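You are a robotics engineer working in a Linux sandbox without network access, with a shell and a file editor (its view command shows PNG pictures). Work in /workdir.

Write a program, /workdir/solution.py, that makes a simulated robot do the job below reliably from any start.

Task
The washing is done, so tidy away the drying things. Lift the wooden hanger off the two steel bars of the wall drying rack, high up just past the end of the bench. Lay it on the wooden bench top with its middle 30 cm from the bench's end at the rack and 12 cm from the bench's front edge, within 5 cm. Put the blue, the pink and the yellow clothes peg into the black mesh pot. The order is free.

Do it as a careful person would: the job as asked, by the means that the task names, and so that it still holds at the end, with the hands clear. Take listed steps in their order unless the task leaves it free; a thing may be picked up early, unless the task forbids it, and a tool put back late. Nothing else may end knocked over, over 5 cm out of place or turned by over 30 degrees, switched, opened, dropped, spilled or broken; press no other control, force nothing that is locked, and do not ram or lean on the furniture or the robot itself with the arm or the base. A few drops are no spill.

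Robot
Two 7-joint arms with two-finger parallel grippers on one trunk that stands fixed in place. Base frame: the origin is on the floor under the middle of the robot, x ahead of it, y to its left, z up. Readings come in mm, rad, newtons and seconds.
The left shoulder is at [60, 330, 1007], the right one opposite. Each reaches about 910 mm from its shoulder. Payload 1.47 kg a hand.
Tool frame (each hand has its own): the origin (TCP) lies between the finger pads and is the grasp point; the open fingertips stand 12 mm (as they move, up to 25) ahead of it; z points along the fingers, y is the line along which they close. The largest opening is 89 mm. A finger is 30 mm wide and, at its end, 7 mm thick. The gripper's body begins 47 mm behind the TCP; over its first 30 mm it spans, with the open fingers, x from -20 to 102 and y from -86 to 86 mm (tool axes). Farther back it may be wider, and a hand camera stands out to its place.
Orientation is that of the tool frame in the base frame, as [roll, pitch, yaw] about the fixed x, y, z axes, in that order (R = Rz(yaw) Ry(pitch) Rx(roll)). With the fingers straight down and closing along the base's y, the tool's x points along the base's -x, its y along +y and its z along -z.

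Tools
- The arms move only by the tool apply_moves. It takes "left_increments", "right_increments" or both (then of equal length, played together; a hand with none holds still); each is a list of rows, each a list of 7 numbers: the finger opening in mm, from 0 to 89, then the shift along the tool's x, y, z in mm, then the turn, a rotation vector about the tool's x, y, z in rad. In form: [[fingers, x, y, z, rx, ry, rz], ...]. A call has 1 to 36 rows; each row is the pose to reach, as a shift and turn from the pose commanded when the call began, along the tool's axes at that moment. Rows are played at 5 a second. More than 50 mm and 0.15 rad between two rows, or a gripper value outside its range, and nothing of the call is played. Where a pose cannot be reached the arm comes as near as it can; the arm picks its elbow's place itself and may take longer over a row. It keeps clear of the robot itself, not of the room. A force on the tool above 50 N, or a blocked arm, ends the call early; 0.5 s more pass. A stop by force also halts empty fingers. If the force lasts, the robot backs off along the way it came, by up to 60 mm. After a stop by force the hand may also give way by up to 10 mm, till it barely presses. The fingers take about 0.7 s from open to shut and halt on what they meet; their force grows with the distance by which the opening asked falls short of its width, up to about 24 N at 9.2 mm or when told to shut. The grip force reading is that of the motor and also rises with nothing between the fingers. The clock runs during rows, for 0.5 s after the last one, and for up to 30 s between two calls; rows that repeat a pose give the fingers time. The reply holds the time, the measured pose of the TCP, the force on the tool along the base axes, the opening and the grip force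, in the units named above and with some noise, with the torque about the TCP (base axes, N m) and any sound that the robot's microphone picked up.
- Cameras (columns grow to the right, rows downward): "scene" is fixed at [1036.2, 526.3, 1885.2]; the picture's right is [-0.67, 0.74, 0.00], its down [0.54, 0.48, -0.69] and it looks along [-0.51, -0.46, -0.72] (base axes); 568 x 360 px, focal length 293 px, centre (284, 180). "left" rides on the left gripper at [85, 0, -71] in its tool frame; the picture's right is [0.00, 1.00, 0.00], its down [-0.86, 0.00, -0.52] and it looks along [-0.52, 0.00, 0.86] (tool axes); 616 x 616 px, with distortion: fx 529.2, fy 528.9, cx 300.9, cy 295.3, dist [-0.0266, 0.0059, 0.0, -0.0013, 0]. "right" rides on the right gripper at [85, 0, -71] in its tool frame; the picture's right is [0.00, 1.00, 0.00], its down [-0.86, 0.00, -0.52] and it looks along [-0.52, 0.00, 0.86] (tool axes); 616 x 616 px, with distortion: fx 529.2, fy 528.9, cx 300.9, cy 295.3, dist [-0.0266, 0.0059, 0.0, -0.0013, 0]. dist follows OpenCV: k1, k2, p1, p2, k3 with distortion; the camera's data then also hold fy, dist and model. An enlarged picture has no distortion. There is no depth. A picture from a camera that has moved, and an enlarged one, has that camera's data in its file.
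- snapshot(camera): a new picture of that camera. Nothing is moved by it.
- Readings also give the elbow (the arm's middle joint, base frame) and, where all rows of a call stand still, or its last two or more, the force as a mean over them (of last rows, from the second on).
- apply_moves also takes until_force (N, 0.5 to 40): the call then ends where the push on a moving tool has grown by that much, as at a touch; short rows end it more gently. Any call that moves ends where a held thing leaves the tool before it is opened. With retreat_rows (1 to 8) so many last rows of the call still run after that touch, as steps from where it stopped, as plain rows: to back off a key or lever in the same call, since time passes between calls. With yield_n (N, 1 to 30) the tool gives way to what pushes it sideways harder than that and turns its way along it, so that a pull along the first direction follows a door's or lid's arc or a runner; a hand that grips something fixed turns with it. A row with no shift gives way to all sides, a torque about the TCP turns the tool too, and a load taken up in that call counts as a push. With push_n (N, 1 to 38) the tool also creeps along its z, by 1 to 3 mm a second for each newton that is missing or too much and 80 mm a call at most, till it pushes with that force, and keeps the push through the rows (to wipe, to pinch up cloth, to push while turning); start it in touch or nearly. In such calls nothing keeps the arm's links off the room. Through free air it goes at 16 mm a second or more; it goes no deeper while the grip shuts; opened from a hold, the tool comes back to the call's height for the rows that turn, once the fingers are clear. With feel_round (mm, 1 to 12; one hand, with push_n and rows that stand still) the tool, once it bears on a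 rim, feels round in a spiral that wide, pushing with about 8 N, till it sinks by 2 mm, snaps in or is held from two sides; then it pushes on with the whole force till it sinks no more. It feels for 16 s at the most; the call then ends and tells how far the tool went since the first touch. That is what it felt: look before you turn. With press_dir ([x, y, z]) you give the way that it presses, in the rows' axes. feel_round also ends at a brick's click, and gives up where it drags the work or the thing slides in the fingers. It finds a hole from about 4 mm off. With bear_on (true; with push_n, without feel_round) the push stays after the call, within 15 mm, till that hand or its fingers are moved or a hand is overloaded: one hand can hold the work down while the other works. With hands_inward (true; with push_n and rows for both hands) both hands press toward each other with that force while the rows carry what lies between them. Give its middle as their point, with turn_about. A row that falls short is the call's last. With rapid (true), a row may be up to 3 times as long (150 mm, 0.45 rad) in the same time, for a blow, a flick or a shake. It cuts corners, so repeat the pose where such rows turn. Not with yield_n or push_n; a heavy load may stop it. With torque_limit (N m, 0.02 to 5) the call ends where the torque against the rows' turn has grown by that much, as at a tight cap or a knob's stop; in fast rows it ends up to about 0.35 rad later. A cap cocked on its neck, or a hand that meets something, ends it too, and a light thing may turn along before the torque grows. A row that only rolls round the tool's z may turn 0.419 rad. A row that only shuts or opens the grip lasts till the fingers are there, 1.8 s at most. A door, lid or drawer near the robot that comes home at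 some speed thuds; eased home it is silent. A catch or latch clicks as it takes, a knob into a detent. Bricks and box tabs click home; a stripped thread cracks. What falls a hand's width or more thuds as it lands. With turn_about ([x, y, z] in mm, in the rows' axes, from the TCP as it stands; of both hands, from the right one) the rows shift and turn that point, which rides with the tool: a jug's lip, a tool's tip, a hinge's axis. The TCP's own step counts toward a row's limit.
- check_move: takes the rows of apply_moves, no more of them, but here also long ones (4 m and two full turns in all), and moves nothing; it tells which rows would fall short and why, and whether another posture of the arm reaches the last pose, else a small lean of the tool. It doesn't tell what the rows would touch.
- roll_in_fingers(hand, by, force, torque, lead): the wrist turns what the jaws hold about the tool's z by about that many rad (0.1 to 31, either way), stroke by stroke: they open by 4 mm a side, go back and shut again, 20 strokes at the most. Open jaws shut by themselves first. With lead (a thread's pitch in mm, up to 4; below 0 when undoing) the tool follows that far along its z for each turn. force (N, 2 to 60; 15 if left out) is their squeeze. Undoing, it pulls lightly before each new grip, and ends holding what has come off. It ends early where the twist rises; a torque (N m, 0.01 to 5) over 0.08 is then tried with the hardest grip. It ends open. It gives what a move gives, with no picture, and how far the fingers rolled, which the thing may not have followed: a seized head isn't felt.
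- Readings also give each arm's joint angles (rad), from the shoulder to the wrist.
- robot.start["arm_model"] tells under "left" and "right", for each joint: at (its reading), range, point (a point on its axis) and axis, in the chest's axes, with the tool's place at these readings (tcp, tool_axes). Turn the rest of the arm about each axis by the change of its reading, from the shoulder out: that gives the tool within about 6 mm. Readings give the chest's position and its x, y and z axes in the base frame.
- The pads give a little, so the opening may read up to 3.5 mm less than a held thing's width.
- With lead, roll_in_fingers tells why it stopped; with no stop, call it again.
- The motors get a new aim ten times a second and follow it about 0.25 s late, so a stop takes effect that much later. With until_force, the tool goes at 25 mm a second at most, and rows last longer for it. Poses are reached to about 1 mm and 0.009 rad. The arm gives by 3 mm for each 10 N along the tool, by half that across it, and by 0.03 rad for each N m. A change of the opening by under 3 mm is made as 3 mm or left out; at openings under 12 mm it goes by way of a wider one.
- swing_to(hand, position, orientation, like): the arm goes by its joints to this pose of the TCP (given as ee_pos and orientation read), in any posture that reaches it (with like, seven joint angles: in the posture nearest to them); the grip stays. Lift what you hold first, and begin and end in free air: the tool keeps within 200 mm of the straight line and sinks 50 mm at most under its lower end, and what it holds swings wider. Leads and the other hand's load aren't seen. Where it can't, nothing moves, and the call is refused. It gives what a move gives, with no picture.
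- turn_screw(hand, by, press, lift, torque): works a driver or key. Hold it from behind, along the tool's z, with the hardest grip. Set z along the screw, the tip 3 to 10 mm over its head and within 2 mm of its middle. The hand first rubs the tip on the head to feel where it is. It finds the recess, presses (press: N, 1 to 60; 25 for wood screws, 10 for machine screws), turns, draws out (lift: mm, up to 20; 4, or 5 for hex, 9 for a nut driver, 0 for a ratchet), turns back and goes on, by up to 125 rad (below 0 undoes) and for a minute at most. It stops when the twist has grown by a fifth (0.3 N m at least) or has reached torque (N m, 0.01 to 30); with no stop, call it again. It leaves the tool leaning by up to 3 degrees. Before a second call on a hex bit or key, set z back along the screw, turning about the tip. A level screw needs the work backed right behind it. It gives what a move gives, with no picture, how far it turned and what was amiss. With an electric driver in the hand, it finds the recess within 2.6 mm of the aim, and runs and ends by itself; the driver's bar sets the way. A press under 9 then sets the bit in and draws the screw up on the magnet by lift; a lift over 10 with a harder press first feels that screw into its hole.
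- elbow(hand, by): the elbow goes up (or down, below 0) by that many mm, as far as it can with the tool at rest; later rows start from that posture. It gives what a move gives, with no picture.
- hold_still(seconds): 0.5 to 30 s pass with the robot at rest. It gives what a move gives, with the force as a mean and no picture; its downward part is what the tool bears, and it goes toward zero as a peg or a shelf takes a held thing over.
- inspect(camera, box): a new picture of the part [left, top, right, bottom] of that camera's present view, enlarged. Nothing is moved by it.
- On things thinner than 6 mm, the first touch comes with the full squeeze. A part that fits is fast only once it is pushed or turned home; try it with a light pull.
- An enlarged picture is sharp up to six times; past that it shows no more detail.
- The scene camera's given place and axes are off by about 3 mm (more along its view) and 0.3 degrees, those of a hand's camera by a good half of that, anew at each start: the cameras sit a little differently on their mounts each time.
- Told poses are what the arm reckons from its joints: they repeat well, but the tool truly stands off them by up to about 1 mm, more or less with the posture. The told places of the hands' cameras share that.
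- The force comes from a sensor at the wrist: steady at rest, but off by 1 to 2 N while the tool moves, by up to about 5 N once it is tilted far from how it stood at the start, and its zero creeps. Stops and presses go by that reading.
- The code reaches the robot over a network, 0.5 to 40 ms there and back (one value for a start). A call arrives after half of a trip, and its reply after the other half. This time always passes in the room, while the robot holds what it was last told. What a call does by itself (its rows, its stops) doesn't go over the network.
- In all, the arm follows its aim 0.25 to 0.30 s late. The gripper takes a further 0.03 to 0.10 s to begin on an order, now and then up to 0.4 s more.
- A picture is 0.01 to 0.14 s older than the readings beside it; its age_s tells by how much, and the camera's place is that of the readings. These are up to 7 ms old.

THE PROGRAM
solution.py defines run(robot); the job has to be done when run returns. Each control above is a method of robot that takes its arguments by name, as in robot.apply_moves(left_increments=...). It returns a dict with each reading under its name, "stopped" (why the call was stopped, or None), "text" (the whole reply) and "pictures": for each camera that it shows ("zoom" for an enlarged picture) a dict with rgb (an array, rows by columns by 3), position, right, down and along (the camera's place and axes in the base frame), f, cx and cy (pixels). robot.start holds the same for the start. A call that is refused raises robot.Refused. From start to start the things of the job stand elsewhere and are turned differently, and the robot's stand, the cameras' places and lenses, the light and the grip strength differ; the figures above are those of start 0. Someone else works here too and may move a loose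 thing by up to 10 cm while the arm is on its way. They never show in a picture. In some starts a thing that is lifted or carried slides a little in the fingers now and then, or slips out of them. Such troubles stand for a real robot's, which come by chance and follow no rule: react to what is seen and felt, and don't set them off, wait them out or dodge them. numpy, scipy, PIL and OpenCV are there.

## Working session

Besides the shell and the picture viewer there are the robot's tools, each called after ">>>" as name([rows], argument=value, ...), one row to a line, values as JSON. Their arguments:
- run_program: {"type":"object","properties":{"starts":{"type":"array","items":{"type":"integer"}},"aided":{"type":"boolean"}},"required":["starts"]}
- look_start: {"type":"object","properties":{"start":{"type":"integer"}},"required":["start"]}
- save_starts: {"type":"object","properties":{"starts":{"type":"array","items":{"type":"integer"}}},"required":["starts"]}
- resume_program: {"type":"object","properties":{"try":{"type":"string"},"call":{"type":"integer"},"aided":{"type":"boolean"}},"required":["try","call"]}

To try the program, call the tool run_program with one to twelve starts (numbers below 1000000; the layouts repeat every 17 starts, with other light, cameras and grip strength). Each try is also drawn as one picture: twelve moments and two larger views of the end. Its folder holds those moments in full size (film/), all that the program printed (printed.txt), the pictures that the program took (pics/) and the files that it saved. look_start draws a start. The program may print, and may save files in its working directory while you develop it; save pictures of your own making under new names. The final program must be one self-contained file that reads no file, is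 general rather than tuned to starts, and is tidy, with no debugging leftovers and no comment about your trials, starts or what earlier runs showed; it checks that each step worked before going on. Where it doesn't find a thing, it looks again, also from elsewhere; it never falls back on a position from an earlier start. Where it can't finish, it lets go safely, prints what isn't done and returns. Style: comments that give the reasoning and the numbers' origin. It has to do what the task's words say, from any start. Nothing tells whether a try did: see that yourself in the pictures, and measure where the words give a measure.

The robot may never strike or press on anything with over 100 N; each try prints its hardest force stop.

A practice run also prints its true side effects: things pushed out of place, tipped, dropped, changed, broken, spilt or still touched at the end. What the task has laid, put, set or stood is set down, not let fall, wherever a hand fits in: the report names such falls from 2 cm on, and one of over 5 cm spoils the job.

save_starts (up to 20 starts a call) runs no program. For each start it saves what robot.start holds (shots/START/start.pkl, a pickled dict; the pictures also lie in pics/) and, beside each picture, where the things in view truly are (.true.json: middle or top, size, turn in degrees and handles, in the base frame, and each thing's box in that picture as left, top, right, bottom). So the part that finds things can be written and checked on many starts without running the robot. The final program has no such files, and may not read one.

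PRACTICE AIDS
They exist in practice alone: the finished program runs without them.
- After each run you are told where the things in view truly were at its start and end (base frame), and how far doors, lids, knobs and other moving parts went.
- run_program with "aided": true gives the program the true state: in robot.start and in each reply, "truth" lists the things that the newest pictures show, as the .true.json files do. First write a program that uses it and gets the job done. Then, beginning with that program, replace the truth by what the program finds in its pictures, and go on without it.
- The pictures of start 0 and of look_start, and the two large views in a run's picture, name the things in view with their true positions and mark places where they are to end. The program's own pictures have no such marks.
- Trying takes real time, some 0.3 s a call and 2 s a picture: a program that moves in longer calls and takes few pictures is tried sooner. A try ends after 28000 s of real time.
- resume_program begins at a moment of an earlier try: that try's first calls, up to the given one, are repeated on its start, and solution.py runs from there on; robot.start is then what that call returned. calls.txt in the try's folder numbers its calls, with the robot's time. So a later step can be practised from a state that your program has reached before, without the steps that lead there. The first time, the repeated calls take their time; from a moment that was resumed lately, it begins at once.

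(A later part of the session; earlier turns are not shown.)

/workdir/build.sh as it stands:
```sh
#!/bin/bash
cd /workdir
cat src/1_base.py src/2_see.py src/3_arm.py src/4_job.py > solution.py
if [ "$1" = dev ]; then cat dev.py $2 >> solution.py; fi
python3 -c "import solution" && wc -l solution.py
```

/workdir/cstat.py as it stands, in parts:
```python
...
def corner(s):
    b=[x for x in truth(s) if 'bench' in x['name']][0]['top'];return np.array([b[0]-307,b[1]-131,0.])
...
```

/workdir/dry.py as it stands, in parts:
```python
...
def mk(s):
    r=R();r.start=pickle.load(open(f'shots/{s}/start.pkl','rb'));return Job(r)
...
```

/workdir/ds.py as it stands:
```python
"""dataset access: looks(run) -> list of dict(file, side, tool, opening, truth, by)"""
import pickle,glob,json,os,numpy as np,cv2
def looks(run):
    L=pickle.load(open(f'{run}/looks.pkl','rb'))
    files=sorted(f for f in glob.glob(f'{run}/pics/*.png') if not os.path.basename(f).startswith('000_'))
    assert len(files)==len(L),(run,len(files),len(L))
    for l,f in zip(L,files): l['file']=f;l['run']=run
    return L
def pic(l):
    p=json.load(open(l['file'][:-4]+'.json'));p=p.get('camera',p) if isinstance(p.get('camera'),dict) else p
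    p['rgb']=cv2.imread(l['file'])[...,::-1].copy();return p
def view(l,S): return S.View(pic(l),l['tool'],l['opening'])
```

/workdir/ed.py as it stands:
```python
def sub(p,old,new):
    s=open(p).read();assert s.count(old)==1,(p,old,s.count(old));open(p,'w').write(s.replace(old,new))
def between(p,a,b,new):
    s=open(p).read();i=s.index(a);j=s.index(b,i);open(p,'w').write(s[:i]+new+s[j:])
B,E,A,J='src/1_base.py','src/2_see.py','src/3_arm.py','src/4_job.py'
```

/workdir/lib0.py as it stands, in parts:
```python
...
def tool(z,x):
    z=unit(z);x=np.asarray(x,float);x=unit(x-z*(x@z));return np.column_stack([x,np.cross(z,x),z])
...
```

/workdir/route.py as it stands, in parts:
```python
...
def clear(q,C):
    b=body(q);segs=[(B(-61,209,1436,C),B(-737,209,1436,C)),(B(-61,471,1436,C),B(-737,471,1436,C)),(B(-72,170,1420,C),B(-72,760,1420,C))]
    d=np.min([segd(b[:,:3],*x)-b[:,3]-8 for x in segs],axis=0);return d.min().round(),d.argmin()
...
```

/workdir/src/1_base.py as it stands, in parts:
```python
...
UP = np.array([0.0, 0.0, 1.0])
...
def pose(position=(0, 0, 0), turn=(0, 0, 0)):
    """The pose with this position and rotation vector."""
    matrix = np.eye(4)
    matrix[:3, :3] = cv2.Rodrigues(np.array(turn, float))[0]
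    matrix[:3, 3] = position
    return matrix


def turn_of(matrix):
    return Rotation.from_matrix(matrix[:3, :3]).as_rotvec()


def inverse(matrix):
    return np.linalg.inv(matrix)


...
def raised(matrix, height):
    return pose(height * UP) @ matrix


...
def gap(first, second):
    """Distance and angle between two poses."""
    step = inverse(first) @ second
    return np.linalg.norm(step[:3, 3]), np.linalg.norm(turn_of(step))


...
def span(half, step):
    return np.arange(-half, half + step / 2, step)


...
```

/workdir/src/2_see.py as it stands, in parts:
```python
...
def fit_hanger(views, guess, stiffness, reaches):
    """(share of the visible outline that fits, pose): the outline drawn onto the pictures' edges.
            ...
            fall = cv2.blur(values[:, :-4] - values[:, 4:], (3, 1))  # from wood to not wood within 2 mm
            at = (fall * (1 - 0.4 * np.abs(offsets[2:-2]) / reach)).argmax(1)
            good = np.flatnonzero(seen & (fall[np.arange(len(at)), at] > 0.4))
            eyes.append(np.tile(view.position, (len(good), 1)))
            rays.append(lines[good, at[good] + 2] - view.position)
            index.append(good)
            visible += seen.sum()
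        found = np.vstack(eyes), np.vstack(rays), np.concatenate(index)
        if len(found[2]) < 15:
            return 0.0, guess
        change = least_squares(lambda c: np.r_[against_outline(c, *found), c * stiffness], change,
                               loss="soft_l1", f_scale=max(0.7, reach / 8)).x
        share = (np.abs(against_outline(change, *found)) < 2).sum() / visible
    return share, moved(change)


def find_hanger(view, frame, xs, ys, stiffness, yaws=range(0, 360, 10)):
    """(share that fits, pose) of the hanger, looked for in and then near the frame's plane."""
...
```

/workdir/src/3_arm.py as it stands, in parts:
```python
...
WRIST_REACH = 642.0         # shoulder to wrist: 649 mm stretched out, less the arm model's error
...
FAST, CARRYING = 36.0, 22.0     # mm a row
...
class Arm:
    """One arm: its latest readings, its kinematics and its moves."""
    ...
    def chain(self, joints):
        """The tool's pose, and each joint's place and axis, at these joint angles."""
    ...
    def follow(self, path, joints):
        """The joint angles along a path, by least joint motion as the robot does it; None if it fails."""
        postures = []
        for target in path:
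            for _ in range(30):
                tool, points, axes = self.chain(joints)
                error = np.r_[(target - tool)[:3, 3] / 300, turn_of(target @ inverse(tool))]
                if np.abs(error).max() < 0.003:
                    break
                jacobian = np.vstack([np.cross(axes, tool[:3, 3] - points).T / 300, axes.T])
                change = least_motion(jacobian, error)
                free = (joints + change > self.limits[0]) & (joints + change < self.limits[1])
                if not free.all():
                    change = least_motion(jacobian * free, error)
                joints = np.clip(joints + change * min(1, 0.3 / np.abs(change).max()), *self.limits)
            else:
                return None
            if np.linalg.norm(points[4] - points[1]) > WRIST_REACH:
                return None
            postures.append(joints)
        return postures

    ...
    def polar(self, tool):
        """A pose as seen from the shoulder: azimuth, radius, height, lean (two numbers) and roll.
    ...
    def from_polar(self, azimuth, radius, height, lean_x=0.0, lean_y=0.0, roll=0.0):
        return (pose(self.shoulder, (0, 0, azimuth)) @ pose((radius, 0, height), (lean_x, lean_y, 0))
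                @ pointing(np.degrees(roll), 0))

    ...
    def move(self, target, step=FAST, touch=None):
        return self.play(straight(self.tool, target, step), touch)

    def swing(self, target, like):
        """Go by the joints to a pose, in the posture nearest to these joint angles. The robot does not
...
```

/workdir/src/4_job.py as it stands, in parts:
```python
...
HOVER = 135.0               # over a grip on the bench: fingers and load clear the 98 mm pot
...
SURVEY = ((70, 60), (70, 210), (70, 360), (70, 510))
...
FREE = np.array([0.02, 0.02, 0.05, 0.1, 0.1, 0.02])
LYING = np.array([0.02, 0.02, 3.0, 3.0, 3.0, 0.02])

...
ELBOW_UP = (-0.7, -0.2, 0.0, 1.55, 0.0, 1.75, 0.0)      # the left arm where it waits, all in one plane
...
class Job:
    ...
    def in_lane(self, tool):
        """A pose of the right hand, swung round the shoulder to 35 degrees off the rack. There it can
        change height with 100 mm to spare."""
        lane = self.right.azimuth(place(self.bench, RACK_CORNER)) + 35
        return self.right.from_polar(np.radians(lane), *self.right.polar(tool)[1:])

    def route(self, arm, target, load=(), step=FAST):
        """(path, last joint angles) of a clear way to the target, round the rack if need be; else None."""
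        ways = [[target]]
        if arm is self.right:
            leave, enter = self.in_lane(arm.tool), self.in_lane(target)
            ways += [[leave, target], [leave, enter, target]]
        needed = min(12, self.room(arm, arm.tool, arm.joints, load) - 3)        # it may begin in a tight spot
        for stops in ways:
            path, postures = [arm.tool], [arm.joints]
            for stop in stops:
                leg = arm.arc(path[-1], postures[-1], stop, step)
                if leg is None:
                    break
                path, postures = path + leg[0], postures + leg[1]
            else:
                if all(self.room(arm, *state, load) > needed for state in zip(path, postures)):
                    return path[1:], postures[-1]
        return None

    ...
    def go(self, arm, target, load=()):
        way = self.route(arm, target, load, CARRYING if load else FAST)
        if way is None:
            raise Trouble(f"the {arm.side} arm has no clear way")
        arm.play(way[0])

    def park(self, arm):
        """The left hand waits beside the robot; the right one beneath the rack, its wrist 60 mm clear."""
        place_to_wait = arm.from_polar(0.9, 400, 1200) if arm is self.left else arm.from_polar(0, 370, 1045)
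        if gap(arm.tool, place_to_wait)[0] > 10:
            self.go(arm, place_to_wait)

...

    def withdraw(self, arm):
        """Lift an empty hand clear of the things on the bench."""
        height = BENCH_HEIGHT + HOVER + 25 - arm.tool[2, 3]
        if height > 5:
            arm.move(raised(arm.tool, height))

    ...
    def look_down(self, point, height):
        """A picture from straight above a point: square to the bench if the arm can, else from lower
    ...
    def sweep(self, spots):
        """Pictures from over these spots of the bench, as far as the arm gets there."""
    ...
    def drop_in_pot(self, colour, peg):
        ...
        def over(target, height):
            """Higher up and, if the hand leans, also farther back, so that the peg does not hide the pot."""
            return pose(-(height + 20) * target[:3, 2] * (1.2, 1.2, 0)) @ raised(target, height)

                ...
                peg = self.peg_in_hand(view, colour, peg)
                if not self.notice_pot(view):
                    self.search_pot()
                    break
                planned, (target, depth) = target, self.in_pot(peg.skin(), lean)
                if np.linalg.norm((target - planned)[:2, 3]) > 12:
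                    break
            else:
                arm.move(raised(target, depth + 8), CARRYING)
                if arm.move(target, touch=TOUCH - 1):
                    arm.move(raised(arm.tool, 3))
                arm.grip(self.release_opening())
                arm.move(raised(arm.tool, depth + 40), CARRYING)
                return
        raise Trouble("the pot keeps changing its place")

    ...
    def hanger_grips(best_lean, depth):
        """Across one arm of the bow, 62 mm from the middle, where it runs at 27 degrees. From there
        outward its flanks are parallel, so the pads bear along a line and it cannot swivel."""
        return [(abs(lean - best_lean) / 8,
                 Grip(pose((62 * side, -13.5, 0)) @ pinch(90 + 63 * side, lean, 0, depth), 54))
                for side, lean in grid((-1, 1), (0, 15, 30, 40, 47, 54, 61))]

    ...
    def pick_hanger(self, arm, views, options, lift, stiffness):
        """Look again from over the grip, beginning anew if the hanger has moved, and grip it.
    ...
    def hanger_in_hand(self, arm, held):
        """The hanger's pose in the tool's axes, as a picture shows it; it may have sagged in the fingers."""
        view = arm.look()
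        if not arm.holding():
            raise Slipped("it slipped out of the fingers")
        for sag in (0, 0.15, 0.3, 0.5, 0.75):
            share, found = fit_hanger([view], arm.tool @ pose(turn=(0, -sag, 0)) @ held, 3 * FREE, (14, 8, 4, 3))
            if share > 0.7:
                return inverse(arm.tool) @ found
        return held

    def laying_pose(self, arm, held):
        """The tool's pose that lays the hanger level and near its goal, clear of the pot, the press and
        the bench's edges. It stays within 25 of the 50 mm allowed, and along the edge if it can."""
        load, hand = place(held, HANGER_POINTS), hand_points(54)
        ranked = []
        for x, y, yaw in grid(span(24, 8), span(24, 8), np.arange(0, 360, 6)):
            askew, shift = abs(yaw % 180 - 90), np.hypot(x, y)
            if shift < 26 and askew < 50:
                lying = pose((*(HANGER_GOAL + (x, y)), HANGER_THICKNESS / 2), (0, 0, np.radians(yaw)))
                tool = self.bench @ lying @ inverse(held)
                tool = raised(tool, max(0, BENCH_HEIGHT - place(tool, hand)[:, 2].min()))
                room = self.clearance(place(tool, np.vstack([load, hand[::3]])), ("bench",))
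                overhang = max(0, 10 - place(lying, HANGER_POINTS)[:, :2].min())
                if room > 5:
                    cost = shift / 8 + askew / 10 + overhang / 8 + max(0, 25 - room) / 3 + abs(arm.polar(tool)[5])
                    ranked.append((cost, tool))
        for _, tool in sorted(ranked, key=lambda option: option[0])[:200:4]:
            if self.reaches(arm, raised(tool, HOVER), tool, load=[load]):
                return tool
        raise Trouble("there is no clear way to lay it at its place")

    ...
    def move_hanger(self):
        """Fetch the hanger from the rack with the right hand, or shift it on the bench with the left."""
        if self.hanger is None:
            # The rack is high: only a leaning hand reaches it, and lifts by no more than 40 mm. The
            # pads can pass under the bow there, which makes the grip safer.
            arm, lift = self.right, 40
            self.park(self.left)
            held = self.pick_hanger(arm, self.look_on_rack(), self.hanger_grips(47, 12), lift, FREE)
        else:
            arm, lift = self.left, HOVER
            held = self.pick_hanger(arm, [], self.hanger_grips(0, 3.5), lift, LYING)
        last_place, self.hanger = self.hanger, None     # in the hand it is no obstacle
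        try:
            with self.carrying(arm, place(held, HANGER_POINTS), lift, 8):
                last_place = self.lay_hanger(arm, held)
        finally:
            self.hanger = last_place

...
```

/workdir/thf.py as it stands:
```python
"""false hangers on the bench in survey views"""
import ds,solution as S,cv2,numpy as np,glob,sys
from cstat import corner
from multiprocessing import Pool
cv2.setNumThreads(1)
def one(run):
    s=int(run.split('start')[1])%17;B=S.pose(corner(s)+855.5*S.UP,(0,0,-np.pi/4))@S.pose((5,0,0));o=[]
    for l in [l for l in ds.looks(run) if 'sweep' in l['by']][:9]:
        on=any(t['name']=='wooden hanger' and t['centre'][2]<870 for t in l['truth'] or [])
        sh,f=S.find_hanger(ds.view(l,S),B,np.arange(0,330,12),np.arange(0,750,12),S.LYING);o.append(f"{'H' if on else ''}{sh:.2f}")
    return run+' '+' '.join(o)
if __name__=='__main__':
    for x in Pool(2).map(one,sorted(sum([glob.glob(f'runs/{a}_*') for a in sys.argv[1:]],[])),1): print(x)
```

View /workdir/pics/m.png

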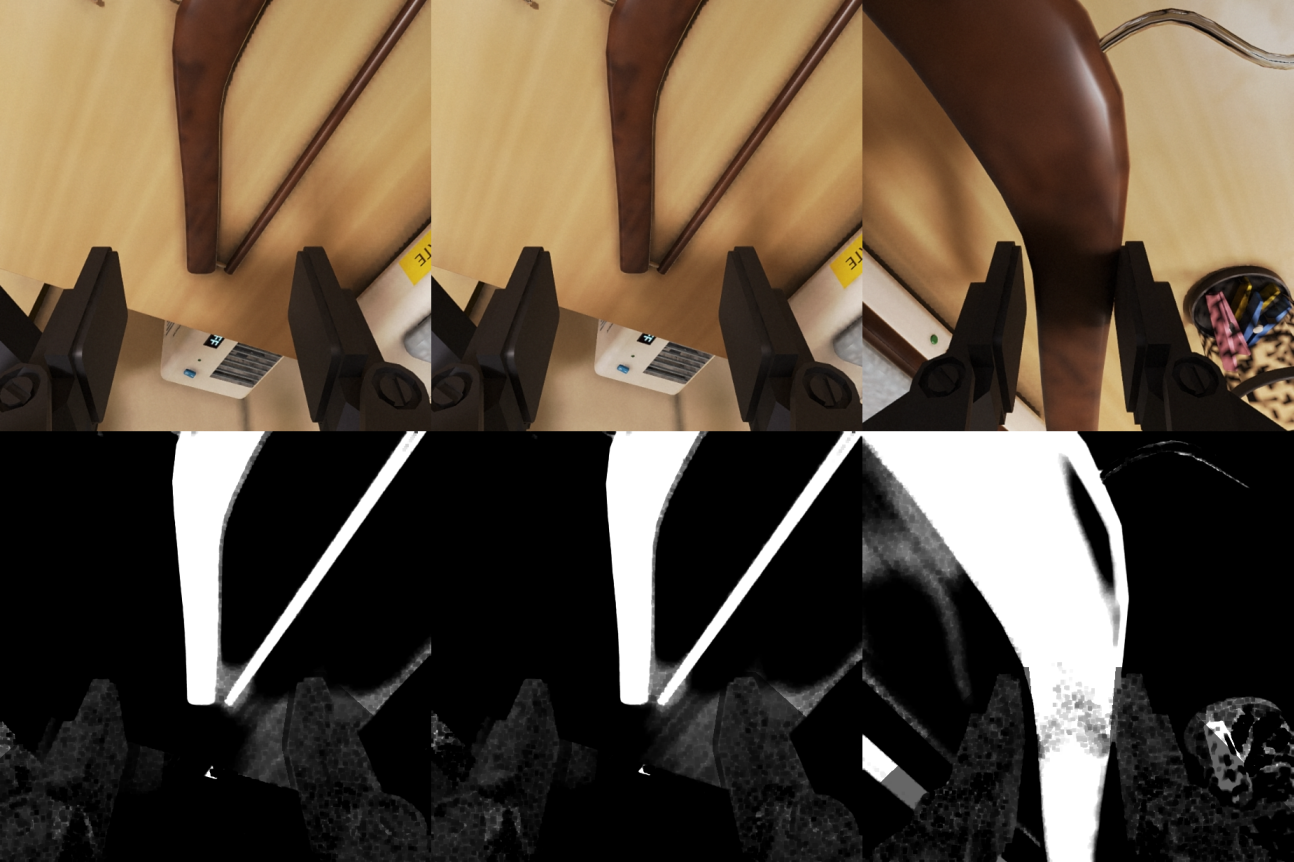

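```bash
cd /workdir && cat > hc.py <<'EOF'
"""edge point counts of hanger fits at the true pose"""
import ds,solution as S,cv2,numpy as np,glob,sys,collections
cnt=[];ls=S.least_squares
def spy(f,x,**k): cnt.append(len(f(x))-6);return ls(f,x,**k)
S.least_squares=spy;R=collections.defaultdict(list)
for run in sorted(sum([glob.glob(f'runs/{a}_*') for a in sys.argv[1:]],[])):
    for l in ds.looks(run):
        if l['by'][0] not in('hanger_in_hand','pick_hanger','look_on_rack'): continue
        t=[t for t in l['truth'] if t['name']=='wooden hanger']
        if not t: continue
        t=t[0];P=S.pose(t['centre'],(0,0,np.radians(t['yaw'])))@S.pose(turn=(-np.radians(t.get('tilt',0)),0,0));cnt.clear()
        sh,f=S.fit_hanger([ds.view(l,S)],P,3*S.FREE,(14,8,4,3));R[l['by'][0],l['side'],t['centre'][2]>1200].append((min(cnt) if cnt else 0,round(float(sh),2)))
for k,v in R.items(): print(k,sorted(v)[:8],len(v))
EOF
python3 hc.py 012 013
```

```text
('look_on_rack', 'right', True) [(80, 1.0), (80, 1.0), (80, 1.0), (81, 1.0), (98, 1.0), (99, 1.0), (99, 1.0), (99, 1.0)] 15
('pick_hanger', 'right', True) [(48, 1.0), (48, 1.0), (52, 1.0), (53, 1.0), (53, 1.0), (54, 1.0), (54, 1.0), (55, 1.0)] 15
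('hanger_in_hand', 'right', True) [(25, 1.0), (25, 1.0), (28, 1.0), (29, 1.0), (29, 1.0), (30, 1.0), (30, 1.0)] 7
('hanger_in_hand', 'right', False) [(25, 1.0), (26, 1.0), (28, 0.79), (28, 0.88), (29, 0.94), (30, 0.86), (30, 0.96)] 7
('pick_hanger', 'left', False) [(55, 0.89), (57, 0.95), (58, 0.95), (60, 0.98), (60, 1.0), (61, 1.0), (61, 1.0)] 7
('hanger_in_hand', 'left', False) [(0, 0.0), (0, 0.0), (0, 0.0), (0, 0.0), (0, 0.0), (0, 0.0), (16, 0.89)] 7
```

```bash
cd /workdir && python3 - <<'EOF'
from ed import *
sub(J,"LYING = np.array([0.02, 0.02, 3.0, 3.0, 3.0, 0.02])","LYING = np.array([0.02, 0.02, 50, 50, 50, 0.02])")
sub(E,"        if len(found[2]) < 15:\n","        if len(found[2]) < 20:                  # too short a stretch would fit in many poses\n")
between(J,"        for sag in (0, 0.15, 0.3, 0.5, 0.75):","    def laying_pose",'''        for sag in (0, 0.15, 0.3, 0.5, 0.75):
            share, found = fit_hanger([view], arm.tool @ pose(turn=(0, -sag, 0)) @ held, 3 * FREE, (14, 8, 4, 3))
            if share > (0.8 if sag else 0.6):
                return inverse(arm.tool) @ found
        return held

''')
sub(J,'''            arm, lift = self.left, HOVER
            held = self.pick_hanger(arm, [], self.hanger_grips(0, 3.5), lift, LYING)''','''            # On the bench the tips go to within 1 mm of the top, as the flanks are rounded.
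            arm, lift = self.left, HOVER
            held = self.pick_hanger(arm, [], self.hanger_grips(0, 4.5), lift, LYING)''')
EOF
./build.sh && python3 thf.py 012 && python3 - <<'EOF'
import ds,solution as S,numpy as np,glob
np.set_printoptions(precision=1,suppress=True)
for run in sorted(glob.glob('runs/013_*')):
    for l in ds.looks(run):
        if l['by'][0]=='pick_hanger' and l['side']=='left':
            t=[t for t in l['truth'] if t['name']=='wooden hanger'][0];P=S.pose((*t['centre'][:2],855.5),(0,0,np.radians(t['yaw'])))
            sh,f=S.find_hanger(ds.view(l,S),P,S.span(112,8),S.span(112,8),S.LYING,S.span(40,8));e=S.inverse(P)@f;print(run,round(sh,2),e[:3,3],np.degrees(S.turn_of(e)))
EOF
```

```text
1191 solution.py
runs/012_start28 0.00 0.00 0.00 0.00 H0.99 H0.88 H0.92 H0.58
runs/012_start29 0.00 0.00 0.00 0.00 H0.95 H0.95 H0.81 H0.41
runs/012_start30 0.00 0.00 0.00 0.00 H1.00 H0.95 H0.84 H0.71
runs/012_start31 0.00 0.00 0.00 0.00 H1.00 H0.93 H0.87 H0.54
runs/012_start32 0.00 0.00 0.00 0.00 H1.00 H0.96 H0.84 H0.59
runs/012_start33 0.00 0.00 0.00 0.00 H0.99 H0.87 H0.85 H0.44
runs/012_start42 0.00 0.00 0.00 0.00 H0.97 H0.88 H0.75 H0.48
runs/013_start1001 1.0 [-1.7  0.1  0. ] [-0.   0.   0.4]
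runs/013_start1002 1.0 [0.4 2.4 0. ] [-0.  -0.   0.3]
runs/013_start1003 1.0 [ 5.9 -1.6  0. ] [-0.  -0.  -0.2]
runs/013_start1004 0.98 [-1.3  2.3  0. ] [-0.   0.   0.2]
runs/013_start1004 0.92 [-1.3  1.9  0. ] [-0.   0.   0.3]
runs/013_start1004 0.95 [ 2.  -1.2  0. ] [-0.   0.   0.2]
runs/013_start1004 0.9 [ 1.5 -0.8  0. ] [-0.  0. -0.]
```

```bash
cd /workdir && ./build.sh dev faults.py
```

```text
1288 solution.py
```

>>> run_program(starts=[1004,1008,1009,1011], aided=true)

```text
start 1004: the program ran to its end; ended at 355 s after 175 calls; force stops 0; side effects: none; picture: runs/014_start1004/film.png
truly, at the start (base frame, mm): clothes peg middle [580.0, 216.0, 855.0], turned -151.0 degrees; pen pot middle [729.0, 325.0, 899.0], turned 146.0 degrees; clothes peg middle [555.0, 128.0, 855.0], turned 33.0 degrees; clothes peg middle [559.0, 33.0, 855.0], turned -106.0 degrees; wooden hanger middle [432.0, -310.0, 1444.0], turned -45.0 degrees; folding bench right end top [612.0, 166.0, 850.0], turned -135.0 degrees; press heat dial middle [673.0, -204.0, 920.0], turned to 0.0 degrees (shut 0.0, open 210.0)
truly, at the end (base frame, mm): clothes peg middle [729.0, 321.0, 859.0], turned 168.0 degrees; pen pot middle [729.0, 325.0, 899.0], turned 145.0 degrees; clothes peg middle [710.0, 325.0, 895.0], turned -4.0 degrees; clothes peg middle [738.0, 326.0, 895.0], turned 84.0 degrees; wooden hanger middle [608.0, 159.0, 856.0], turned 44.0 degrees; folding bench right end top [612.0, 166.0, 850.0], turned -135.0 degrees; press heat dial middle [673.0, -204.0, 920.0], turned to 0.0 degrees (shut 0.0, open 210.0)
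truly, parts that move: press heat dial turns from 0 (shut) to 210 (open) degrees: 0 at the start, 0 to 0 on the way, 0 at the end; brushes drawer slides from 0 (shut) to 336 (open) mm: 0 at the start, 0 to 0 on the way, 0 at the end; press head turns from 0 (shut) to 62 (open) degrees: 61.9 at the start, 61.9 to 61.9 on the way, 61.9 at the end; softener drawer slides from 0 (shut) to 336 (open) mm: 0 at the start, 0 to 0 on the way, 0 at the end
Fault: belief of pink [ 74.4 -30.7]
Fault: peg let fall
The pink peg: fault.
Fault: belief of blue [75.5 33.2]
Fault: belief of pot [ -5.3 -60.1  -0. ]
Fault: belief of yellow [ 69.8 -23.7]
Fault: belief of pot [ -9.4 -33.3  -0. ]
Fault: belief of pot [ -8.4 -65.3   0. ]
Fault: hanger let fall on the rack
The hanger: fault.
Fault: hanger let fall on the bench
The hanger: fault.
Done: the pegs are in the pot, and the hanger lies 7 mm from its goal.

start 1008: the program ran to its end; ended at 356 s after 175 calls; force stops 0; side effects: none; picture: runs/014_start1008/film.png
truly, at the start (base frame, mm): clothes peg middle [587.0, 74.0, 855.0], turned -26.0 degrees; pen pot middle [744.0, 392.0, 899.0], turned 0.0 degrees; clothes peg middle [791.0, 230.0, 855.0], turned -78.0 degrees; clothes peg middle [404.0, 89.0, 855.0], turned -139.0 degrees; wooden hanger middle [432.0, -310.0, 1444.0], turned -45.0 degrees; folding bench right end top [612.0, 166.0, 850.0], turned -135.0 degrees; press heat dial middle [673.0, -204.0, 920.0], turned to 0.0 degrees (shut 0.0, open 210.0)
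truly, at the end (base frame, mm): clothes peg middle [744.0, 378.0, 864.0], turned 178.0 degrees; pen pot middle [744.0, 392.0, 899.0], turned 0.0 degrees; clothes peg middle [745.0, 401.0, 872.0], turned -26.0 degrees; clothes peg middle [747.0, 395.0, 859.0], turned 164.0 degrees; wooden hanger middle [606.0, 156.0, 856.0], turned 45.0 degrees; folding bench right end top [612.0, 166.0, 850.0], turned -135.0 degrees; press heat dial middle [673.0, -204.0, 920.0], turned to 0.0 degrees (shut 0.0, open 210.0); press plug middle [857.0, -475.0, 1000.0], turned -135.0 degrees; press cord middle [830.0, -446.0, 883.0]
truly, parts that move: press heat dial turns from 0 (shut) to 210 (open) degrees: 0 at the start, 0 to 0 on the way, 0 at the end; press head turns from 0 (shut) to 62 (open) degrees: 61.9 at the start, 61.9 to 61.9 on the way, 61.9 at the end; softener drawer slides from 0 (shut) to 336 (open) mm: 0 at the start, 0 to 0 on the way, 0 at the end
Fault: belief of blue [-0.6 31.1]
Fault: belief of pot [-28.8 -64.6   0. ]
Fault: belief of yellow [-39.8  14.7]
Fault: belief of pot [-17.1  72.4   0. ]
Fault: belief of pink [35.9 -4.2]
Fault: peg let fall
The pink peg: fault.
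Fault: belief of pot [-32.   88.4   0. ]
Fault: hanger let fall on the rack
The hanger: fault.
Fault: hanger let fall on the bench
The hanger: fault.
Done: the pegs are in the pot, and the hanger lies 7 mm from its goal.

start 1009: the program ran to its end; ended at 428 s after 215 calls; force stops 0; side effects: peg on the floor; picture: runs/014_start1009/film.png
truly, at the start (base frame, mm): clothes peg middle [675.0, 145.0, 855.0], turned 177.0 degrees; pen pot middle [739.0, 244.0, 899.0], turned -8.0 degrees; clothes peg middle [564.0, 183.0, 855.0], turned 67.0 degrees; clothes peg middle [423.0, 1.0, 855.0], turned -137.0 degrees; wooden hanger middle [361.0, -381.0, 1444.0], turned -45.0 degrees; folding bench right end top [541.0, 95.0, 850.0], turned -135.0 degrees; press heat dial middle [602.0, -274.0, 920.0], turned to 0.0 degrees (shut 0.0, open 210.0); press cord middle [759.0, -516.0, 883.0]
truly, at the end (base frame, mm): clothes peg middle [738.0, 242.0, 870.0], turned 170.0 degrees; pen pot middle [739.0, 244.0, 899.0], turned -8.0 degrees; clothes peg middle [743.0, 244.0, 859.0], turned 174.0 degrees; wooden hanger middle [536.0, 86.0, 856.0], turned -135.0 degrees; press heat dial middle [602.0, -274.0, 920.0], turned to 0.0 degrees (shut 0.0, open 210.0); coin middle [978.0, 250.0, 855.0], turned -93.0 degrees; coin tray middle [1025.0, 276.0, 856.0], turned -135.0 degrees
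truly, parts that move: press heat dial turns from 0 (shut) to 210 (open) degrees: 0 at the start, 0 to 0 on the way, 0 at the end; press head turns from 0 (shut) to 62 (open) degrees: 61.9 at the start, 61.9 to 61.9 on the way, 61.9 at the end; brushes drawer slides from 0 (shut) to 336 (open) mm: 0 at the start, 0 to 0 on the way, 0 at the end; softener drawer slides from 0 (shut) to 336 (open) mm: 0 at the start, 0 to 0 on the way, 0 at the end
Fault: belief of yellow [-30.3  -7.2]
Fault: belief of pot [-73.1 -22.1  -0. ]
Fault: belief of pot [-66.3 -27.6   0. ]
Fault: belief of pink [-66.6  59.7]
Fault: peg let fall
The pink peg: fault.
Fault: hanger let fall on the rack
The hanger: fault.
Fault: hanger let fall on the bench
The hanger: fault.
Not done: the pink peg is not in the pot.

start 1011: the program ran to its end; ended at 70 s after 34 calls; force stops 0; side effects: none; picture: runs/014_start1011/film.png
truly, at the start (base frame, mm): clothes peg middle [487.0, 87.0, 855.0], turned 123.0 degrees; pen pot middle [817.0, 253.0, 899.0], turned 122.0 degrees; clothes peg middle [641.0, 313.0, 855.0], turned -67.0 degrees; clothes peg middle [684.0, 206.0, 855.0], turned 74.0 degrees; wooden hanger middle [397.0, -345.0, 1444.0], turned -45.0 degrees; folding bench right end top [576.0, 131.0, 850.0], turned -135.0 degrees; press heat dial middle [638.0, -239.0, 920.0], turned to 0.0 degrees (shut 0.0, open 210.0); press cord middle [795.0, -481.0, 883.0]
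truly, at the end (base frame, mm): clothes peg middle [821.0, 254.0, 859.0], turned 173.0 degrees; pen pot middle [818.0, 253.0, 899.0], turned 122.0 degrees; clothes peg middle [641.0, 313.0, 855.0], turned -67.0 degrees; clothes peg middle [684.0, 206.0, 855.0], turned 74.0 degrees; wooden hanger middle [397.0, -345.0, 1444.0], turned -45.0 degrees; folding bench right end top [576.0, 131.0, 850.0], turned -135.0 degrees; coin middle [1013.0, 285.0, 855.0], turned -93.0 degrees; coin middle [1037.0, 264.0, 855.0], turned -149.0 degrees; coin middle [1037.0, 312.0, 855.0], turned 144.0 degrees; coin middle [1060.0, 287.0, 855.0], turned -177.0 degrees; coin tray middle [1061.0, 311.0, 856.0], turned -135.0 degrees; coin middle [1062.0, 335.0, 855.0], turned 68.0 degrees; coin middle [1085.0, 313.0, 855.0], turned 63.0 degrees; coin middle [1085.0, 357.0, 855.0], turned -17.0 degrees; coin middle [1108.0, 336.0, 855.0], turned 171.0 degrees; detergent capsule middle [1123.0, 175.0, 863.0], turned -39.0 degrees
truly, parts that move: press heat dial turns from 0 (shut) to 210 (open) degrees: 0 at the start, 0 to 0 on the way, 0 at the end; brushes drawer slides from 0 (shut) to 336 (open) mm: 0 at the start, 0 to 0 on the way, 0 at the end; softener drawer slides from 0 (shut) to 336 (open) mm: 0 at the start, 0 to 0 on the way, 0 at the end; press head turns from 0 (shut) to 62 (open) degrees: 61.9 at the start, 61.9 to 61.9 on the way, 61.9 at the end
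arm has no clear way.
One picture fewer: a viewpoint is out of reach.
One picture fewer: a viewpoint is out of reach.
One picture fewer: a viewpoint is out of reach.
One picture fewer: a viewpoint is out of reach.
One picture fewer: a viewpoint is out of reach.
One picture fewer: a viewpoint is out of reach.
One picture fewer: a viewpoint is out of reach.
One picture fewer: a viewpoint is out of reach.
One picture fewer: a viewpoint is out of reach.
The hanger: the left arm has no clear way.
One picture fewer: a viewpoint is out of reach.
One picture fewer: a viewpoint is out of reach.
One picture fewer: a viewpoint is out of reach.
One picture fewer: a viewpoint is out of reach.
One picture fewer: a viewpoint is out of reach.
One picture fewer: a viewpoint is out of reach.
One picture fewer: a viewpoint is out of reach.
One picture fewer: a viewpoint is out of reach.
One picture fewer: a viewpoint is out of reach.
The hanger: the left arm has no clear way.
One picture fewer: a viewpoint is out of reach.
One picture fewer: a viewpoint is out of reach.
One picture fewer: a viewpoint is out of reach.
One picture fewer: a viewpoint is out of reach.
One picture fewer: a viewpoint is out of reach.
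One picture fewer: a viewpoint is out of reach.
One picture fewer: a viewpoint is out of reach.
One picture fewer: a viewpoint is out of reach.
One picture fewer: a viewpoint is out of reach.
The hanger: the left arm has no clear way.
One picture fewer: a viewpoint is out of reach.
One picture fewer: a viewpoint is out of reach.
One picture fewer: a viewpoint is out of reach.
One picture fewer: a viewpoint is out of reach.
One picture fewer: a viewpoint is out of reach.
One picture fewer: a viewpoint is out of reach.
One picture fewer: a viewpoint is out of reach.
One picture fewer: a viewpoint is out of reach.
One picture fewer: a viewpoint is out of reach.
The hanger: the left arm has no clear way.
One picture fewer: a viewpoint is out of reach.
One picture fewer: a viewpoint is out of reach.
One picture fewer: a viewpoint is out of reach.
One picture fewer: a viewpoint is out of reach.
One picture fewer: a viewpoint is out of reach.
One picture fewer: a viewpoint is out of reach.
One picture fewer: a viewpoint is out of reach.
One picture fewer: a viewpoint is out of reach.
One picture fewer: a viewpoint is out of reach.
Not done: the blue peg is not in the pot; the pink peg is not in the pot; the yellow peg is not in the pot; the hanger does not lie at its place.
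```

```bash
cd /workdir && grep -v "find_pot\|find_peg\|snap\| fit_hanger\|find_hanger" runs/014_start1011/log.txt | cut -c1-220 | sed -n 8,52p; grep -n "pink" runs/014_start1009/log.txt | head -12 | cut -c1-200
```

```text
>> survey
      [10] t22.1 r n24 [ 431.5 -330.1 1057.3] op88.9 F[0.1, 0.2, -0.4] q[-0.511, -0.405, 0.419, 2.14, 0.162, 1.379, 0.628] 
      [11] t24.6 r n10 [ 429.8 -329.9 1045.6] op88.9 F[-0.1, -0.1, 0.0] q[-0.358, -0.391, 0.298, 2.183, 0.115, 1.337, -0.105] 
>> put_away blue
Fault: belief of blue [ 41.7 -25.3]
   choose_grip blue ([ 0. -0. 27.] rot[180.   0. 180.], 44.00)  (0.5s)
      [12] t32.9 l n14 [ 528.4   63.6 1011.8] op43.7 F[-0.2, 0.0, -0.1] q[0.553, 0.215, -0.042, 1.646, 0.012, 1.286, -0.525] 
   choose_grip blue ([ 0. -0. 27.] rot[180.   0. 180.], 44.00)  (0.4s)
      [14] t35.2 l n4 [ 487.4   85.9 1011.7] op43.7 F[0.1, -0.1, -0.4] q[0.559, 0.051, -0.038, 1.854, -0.005, 1.237, -0.48] 
      [16] t40.5 l n5 [486.9  86.1 917.4] op43.7 F[-0.3, -0.2, 0.0] q[0.548, 0.124, -0.03, 2.04, 0.007, 0.979, -0.48] 
      [18] t43.3 l n3 [485.5  85.7 892.3] op43.7 F[0.3, -0.3, -0.1] q[0.546, 0.155, -0.026, 2.077, 0.007, 0.911, -0.487] 
      [19] t44.9 l n3 [485.8  86.3 877.1] op43.7 F[0.1, -0.3, 0.1] q[0.543, 0.176, -0.024, 2.096, 0.007, 0.869, -0.506] 
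      [20] t46.9 l n5 [485.9  86.2 877.2] op23.7 F[-0.1, -0.5, -0.2] q[0.543, 0.176, -0.024, 2.096, 0.007, 0.869, -0.506] 
      [21] t49.2 l n9 [ 485.2   86.1 1012.2] op23.7 F[0.2, -0.2, -0.1] q[0.532, 0.044, -0.012, 1.859, 0.002, 1.239, -0.501] 
Fault: belief of pot [-70.6 -65.3   0. ]
>> drop_in_pot blue
      [22] t52.9 l n15 [ 718.2  194.  1049.5] op23.1 F[-0.3, 0.0, -0.2] q[0.333, 0.602, -0.222, 1.031, 0.134, 1.342, -0.061] 
   peg_in_hand blue Peg [-0.1  0.  27.2] rot[179.9   0.  180. ] flat   TRUE clothes peg [721.0, 194.0, 1028.0] yaw170.0 tilt10 err[ 1.8 -0.9 -5.3] (0.0s)
>> search_pot
      [24] t55.7 l n9 [ 721.6  214.6 1196. ] op23.1 F[-0.4, 0.0, -0.1] q[0.079, 0.454, -0.042, 0.956, 0.391, 1.326, -0.759] 
      [26] t58.8 l n10 [ 760.8  258.1 1053.2] op23.1 F[0.2, 0.1, 0.2] q[0.25, 0.569, -0.232, 1.14, 0.154, 1.103, -0.077] 
   peg_in_hand blue Peg [-0.1  0.  27.2] rot[179.9   0.  180. ] flat   TRUE clothes peg [767.0, 258.0, 1032.0] yaw175.0 tilt20 err[ 2.8 -0.9 -4.5] (0.0s)
      [28] t60.7 l n5 [ 780.4  255.9 1009.1] op23.1 F[0.1, 0.0, 0.0] q[0.246, 0.649, -0.225, 1.141, 0.157, 1.014, -0.068] 
   peg_in_hand blue Peg [-3.1 -0.  27.2] rot[179.9   0.  180. ] flat   TRUE clothes peg [786.0, 256.0, 988.0] yaw176.0 tilt20 err[ 0.8 -0.6 -5.5] (0.0s)
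      [30] t62.5 l n4 [817.4 251.9 992.9] op23.1 F[0.0, 0.0, -0.3] q[0.19, 0.869, -0.199, 0.812, 0.18, 1.122, -0.068] 
      [31] t64.9 l n4 [817.5 252.8 957. ] op23.1 F[-0.3, 0.1, -0.9] q[0.201, 0.853, -0.195, 0.942, 0.18, 1.007, -0.073] stopped in row 2 (left hand): the force on the tool changed by as much as was asked; the c
      [32] t66.0 l n3 [817.3 252.9 962.8] op23.1 F[-0.2, -0.1, -0.2] q[0.199, 0.859, -0.197, 0.916, 0.178, 1.033, -0.072] 
      [33] t67.8 l n5 [817.2 252.9 962.8] op32.0 F[-0.4, 0.0, -0.5] q[0.199, 0.859, -0.197, 0.916, 0.178, 1.033, -0.072] 
      [34] t69.8 l n6 [ 816.3  253.  1039.9] op32.0 F[0.2, -0.3, -0.4] q[0.131, 1.028, -0.15, 0.384, 0.141, 1.381, -0.026] 
The blue peg: a viewpoint is out of reach.
>> survey
One picture fewer: a viewpoint is out of reach.
One picture fewer: a viewpoint is out of reach.
One picture fewer: a viewpoint is out of reach.
One picture fewer: a viewpoint is out of reach.
One picture fewer: a viewpoint is out of reach.
One picture fewer: a viewpoint is out of reach.
One picture fewer: a viewpoint is out of reach.
One picture fewer: a viewpoint is out of reach.
One picture fewer: a viewpoint is out of reach.
>> move_hanger
The hanger: the left arm has no clear way.
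>> survey
One picture fewer: a viewpoint is out of reach.
One picture fewer: a viewpoint is out of reach.
26:   find_peg pink Peg [564.2 181.2 850. ] rot[ 0.  0. 67.] flat   TRUE clothes peg [564.0, 183.0, 855.0] yaw67.0 tilt0 err[ 0.2 -1.8 -5. ] (0.1s)
30:   find_peg pink Peg [563.9 182.1 850. ] rot[ 0.  0. 67.] flat   TRUE clothes peg [564.0, 183.0, 855.0] yaw67.0 tilt0 err[-0.1 -0.9 -5. ] (0.2s)
34:   find_peg pink Peg [562.5 182.4 850. ] rot[ 0.  0. 67.] flat   TRUE clothes peg [564.0, 183.0, 855.0] yaw67.0 tilt0 err[-1.5 -0.6 -5. ] (0.1s)
84:   find_peg pink Peg [559.9 176.  850. ] rot[ 0.  0. 68.] flat   TRUE clothes peg [564.0, 183.0, 855.0] yaw67.0 tilt0 err[-4.1 -7.  -5. ] (0.1s)
114:>> put_away pink
115:Fault: belief of pink [-66.6  59.7]
116:   choose_grip pink ([ 0.  0. 27.] rot[180.   0.   0.], 44.00)  (0.4s)
119:   find_peg pink Peg [563.5 182.3 850. ] rot[ 0.  0. 67.] flat   TRUE clothes peg [564.0, 183.0, 855.0] yaw67.0 tilt0 err[-0.5 -0.7 -5. ] (0.1s)
120:   choose_grip pink ([ 0.  0. 27.] rot[180.   0.   0.], 44.00)  (0.4s)
123:   find_peg pink Peg [563.  183.8 850. ] rot[ 0.  0. 67.] flat   TRUE clothes peg [564.0, 183.0, 855.0] yaw67.0 tilt0 err[-1.   0.8 -5. ] (0.1s)
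126:   find_peg pink Peg [562.9 182.4 850. ] rot[ 0.  0. 67.] flat   TRUE clothes peg [564.0, 183.0, 855.0] yaw67.0 tilt0 err[-1.1 -0.6 -5. ] (0.1s)
136:The pink peg: fault.
```

```bash
cd /workdir && python3 - <<'EOF'
from ed import *
sub(A,'''        postures = []
        for target in path:
''','''        points = self.chain(joints)[1]
        postures, reach = [], max(WRIST_REACH, np.linalg.norm(points[4] - points[1]))
        for target in path:
''')
sub(A,"            if np.linalg.norm(points[4] - points[1]) > WRIST_REACH:","            if np.linalg.norm(points[4] - points[1]) > reach:")
between(J,"    def route(self, arm, target, load=(), step=FAST):","        needed = min(12",'''    def route(self, arm, target, load=(), step=FAST):
        """(path, last joint angles) of a clear way to the target, else None. If need be the right hand
        goes round the rack, and the left one is drawn in first."""
        if arm is self.right:
            leave, enter = self.in_lane(arm.tool), self.in_lane(target)
            ways = [[target], [leave, target], [leave, enter, target]]
        else:
            ways = [[target], [arm.from_polar(*(arm.polar(arm.tool) - (0, 100, 0, 0, 0, 0))), target]]
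''')
sub(J,'''                arm.move(raised(arm.tool, depth + 40), CARRYING)
                return''','''                arm.move(raised(target, depth + 8), CARRYING)
                arm.move(over(target, depth + 70))
                return''')
EOF
./build.sh; cat > tstuck.py <<'EOF'
from dry import *
Arm.look=lambda s:None
j=mk(8);j.bench=pose(corner(8)+850*UP,(0,0,-np.pi/4));j.pot=pose((817,253,850));L=j.left;j.park(j.right)
for q in ([0.131, 1.028, -0.15, 0.384, 0.141, 1.381, -0.026],[0.131, 1.1, -0.15, 0.2, 0.141, 1.381, -0.026],[0.131, 1.2, -0.15, 0.05, 0.141, 1.381, -0.026]):
  for off in (0,5,-5):
    L.joints=np.array(q);L.tool=pose((off,0,0))@L.chain(L.joints)[0];L.opening=32;r=reach(L)
    try: j.look_down(j.pot[:3,3],300);o='ok'
    except Trouble as e:o=str(e)
    L.joints=np.array(q);L.tool=pose((off,0,0))@L.chain(L.joints)[0]
    print(r,off,L.tool[:3,3],o,len(j.sweep(SURVEY)))
EOF
python3 tstuck.py
```

```text
1195 solution.py
One picture fewer: a viewpoint is out of reach.
One picture fewer: a viewpoint is out of reach.
One picture fewer: a viewpoint is out of reach.
One picture fewer: a viewpoint is out of reach.
649 0 [ 816.26  253.2  1039.86] a viewpoint is out of reach 0
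One picture fewer: a viewpoint is out of reach.
One picture fewer: a viewpoint is out of reach.
One picture fewer: a viewpoint is out of reach.
One picture fewer: a viewpoint is out of reach.
649 5 [ 821.26  253.2  1039.86] a viewpoint is out of reach 0
One picture fewer: a viewpoint is out of reach.
One picture fewer: a viewpoint is out of reach.
One picture fewer: a viewpoint is out of reach.
One picture fewer: a viewpoint is out of reach.
649 -5 [ 811.26  253.2  1039.86] a viewpoint is out of reach 0
One picture fewer: a viewpoint is out of reach.
One picture fewer: a viewpoint is out of reach.
One picture fewer: a viewpoint is out of reach.
One picture fewer: a viewpoint is out of reach.
646 0 [ 827.13  240.64 1073.08] a viewpoint is out of reach 0
One picture fewer: a viewpoint is out of reach.
One picture fewer: a viewpoint is out of reach.
One picture fewer: a viewpoint is out of reach.
One picture fewer: a viewpoint is out of reach.
646 5 [ 832.13  240.64 1073.08] a viewpoint is out of reach 0
One picture fewer: a viewpoint is out of reach.
One picture fewer: a viewpoint is out of reach.
One picture fewer: a viewpoint is out of reach.
One picture fewer: a viewpoint is out of reach.
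646 -5 [ 822.13  240.64 1073.08] a viewpoint is out of reach 0
One picture fewer: a viewpoint is out of reach.
One picture fewer: a viewpoint is out of reach.
One picture fewer: a viewpoint is out of reach.
One picture fewer: a viewpoint is out of reach.
639 0 [ 833.41  229.82 1067.79] a viewpoint is out of reach 0
One picture fewer: a viewpoint is out of reach.
One picture fewer: a viewpoint is out of reach.
One picture fewer: a viewpoint is out of reach.
One picture fewer: a viewpoint is out of reach.
639 5 [ 838.41  229.82 1067.79] a viewpoint is out of reach 0
One picture fewer: a viewpoint is out of reach.
One picture fewer: a viewpoint is out of reach.
One picture fewer: a viewpoint is out of reach.
One picture fewer: a viewpoint is out of reach.
639 -5 [ 828.41  229.82 1067.79] a viewpoint is out of reach 0
```

```bash
cd /workdir && python3 - <<'EOF'
from ed import *
sub(A,'''        points = self.chain(joints)[1]
        postures, reach = [], max(WRIST_REACH, np.linalg.norm(points[4] - points[1]))
        for target in path:
''','''        postures = []
        for target in path:
''')
sub(A,"            if np.linalg.norm(points[4] - points[1]) > reach:","            if np.linalg.norm(points[4] - points[1]) > WRIST_REACH:")
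between(J,"    def route(self, arm, target, load=(), step=FAST):","        needed = min(12",'''    def route(self, arm, target, load=(), step=FAST):
        """(path, last joint angles) of a clear way to the target, round the rack if need be; else None."""
        ways = [[target]]
        if arm is self.right:
            leave, enter = self.in_lane(arm.tool), self.in_lane(target)
            ways += [[leave, target], [leave, enter, target]]
''')
between(J,"    def park(self, arm):","    def withdraw",'''    def waiting_place(self, arm):
        """The left hand waits beside the robot; the right one beneath the rack, its wrist 60 mm clear."""
        return arm.from_polar(0.9, 400, 1200) if arm is self.left else arm.from_polar(0, 370, 1045)

    def park(self, arm):
        if gap(arm.tool, self.waiting_place(arm))[0] > 10:
            self.go(arm, self.waiting_place(arm))

    def unwind(self):
        """Over many moves the left upper arm creeps round its own axis, toward the joints' limits; and
        no path leads out of a fully straight elbow. A move by the joints mends both."""
        arm = self.left
        if abs(arm.joints[2]) > 1.1 or self.route(arm, self.waiting_place(arm)) is None:
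            with suppress(Trouble):
                self.park(arm)
            arm.swing(self.waiting_place(arm), ELBOW_UP)

''')
EOF
./build.sh; grep -n "raised(" src/4_job.py | grep "move(" 
```

```text
1197 solution.py
117:            arm.move(raised(arm.tool, height))
121:        arm.move(raised(target, -4), touch=TOUCH)
123:        arm.move(raised(arm.tool, 35))
247:            arm.move(raised(arm.tool, 35))
253:            arm.move(raised(arm.tool, 35))
262:            arm.move(raised(taken_at, lift), step)
269:                arm.move(raised(taken_at, lift))
300:                if height < HOVER and arm.move(raised(target, height), touch=TOUCH):
311:                arm.move(raised(target, 15), touch=TOUCH)
375:                arm.move(raised(target, depth + 8), CARRYING)
377:                    arm.move(raised(arm.tool, 3))
379:                arm.move(raised(target, depth + 8), CARRYING)
448:            arm.move(raised(target, 25), touch=TOUCH)
```

```bash
cd /workdir && ./build.sh dev
```

```text
1262 solution.py
```

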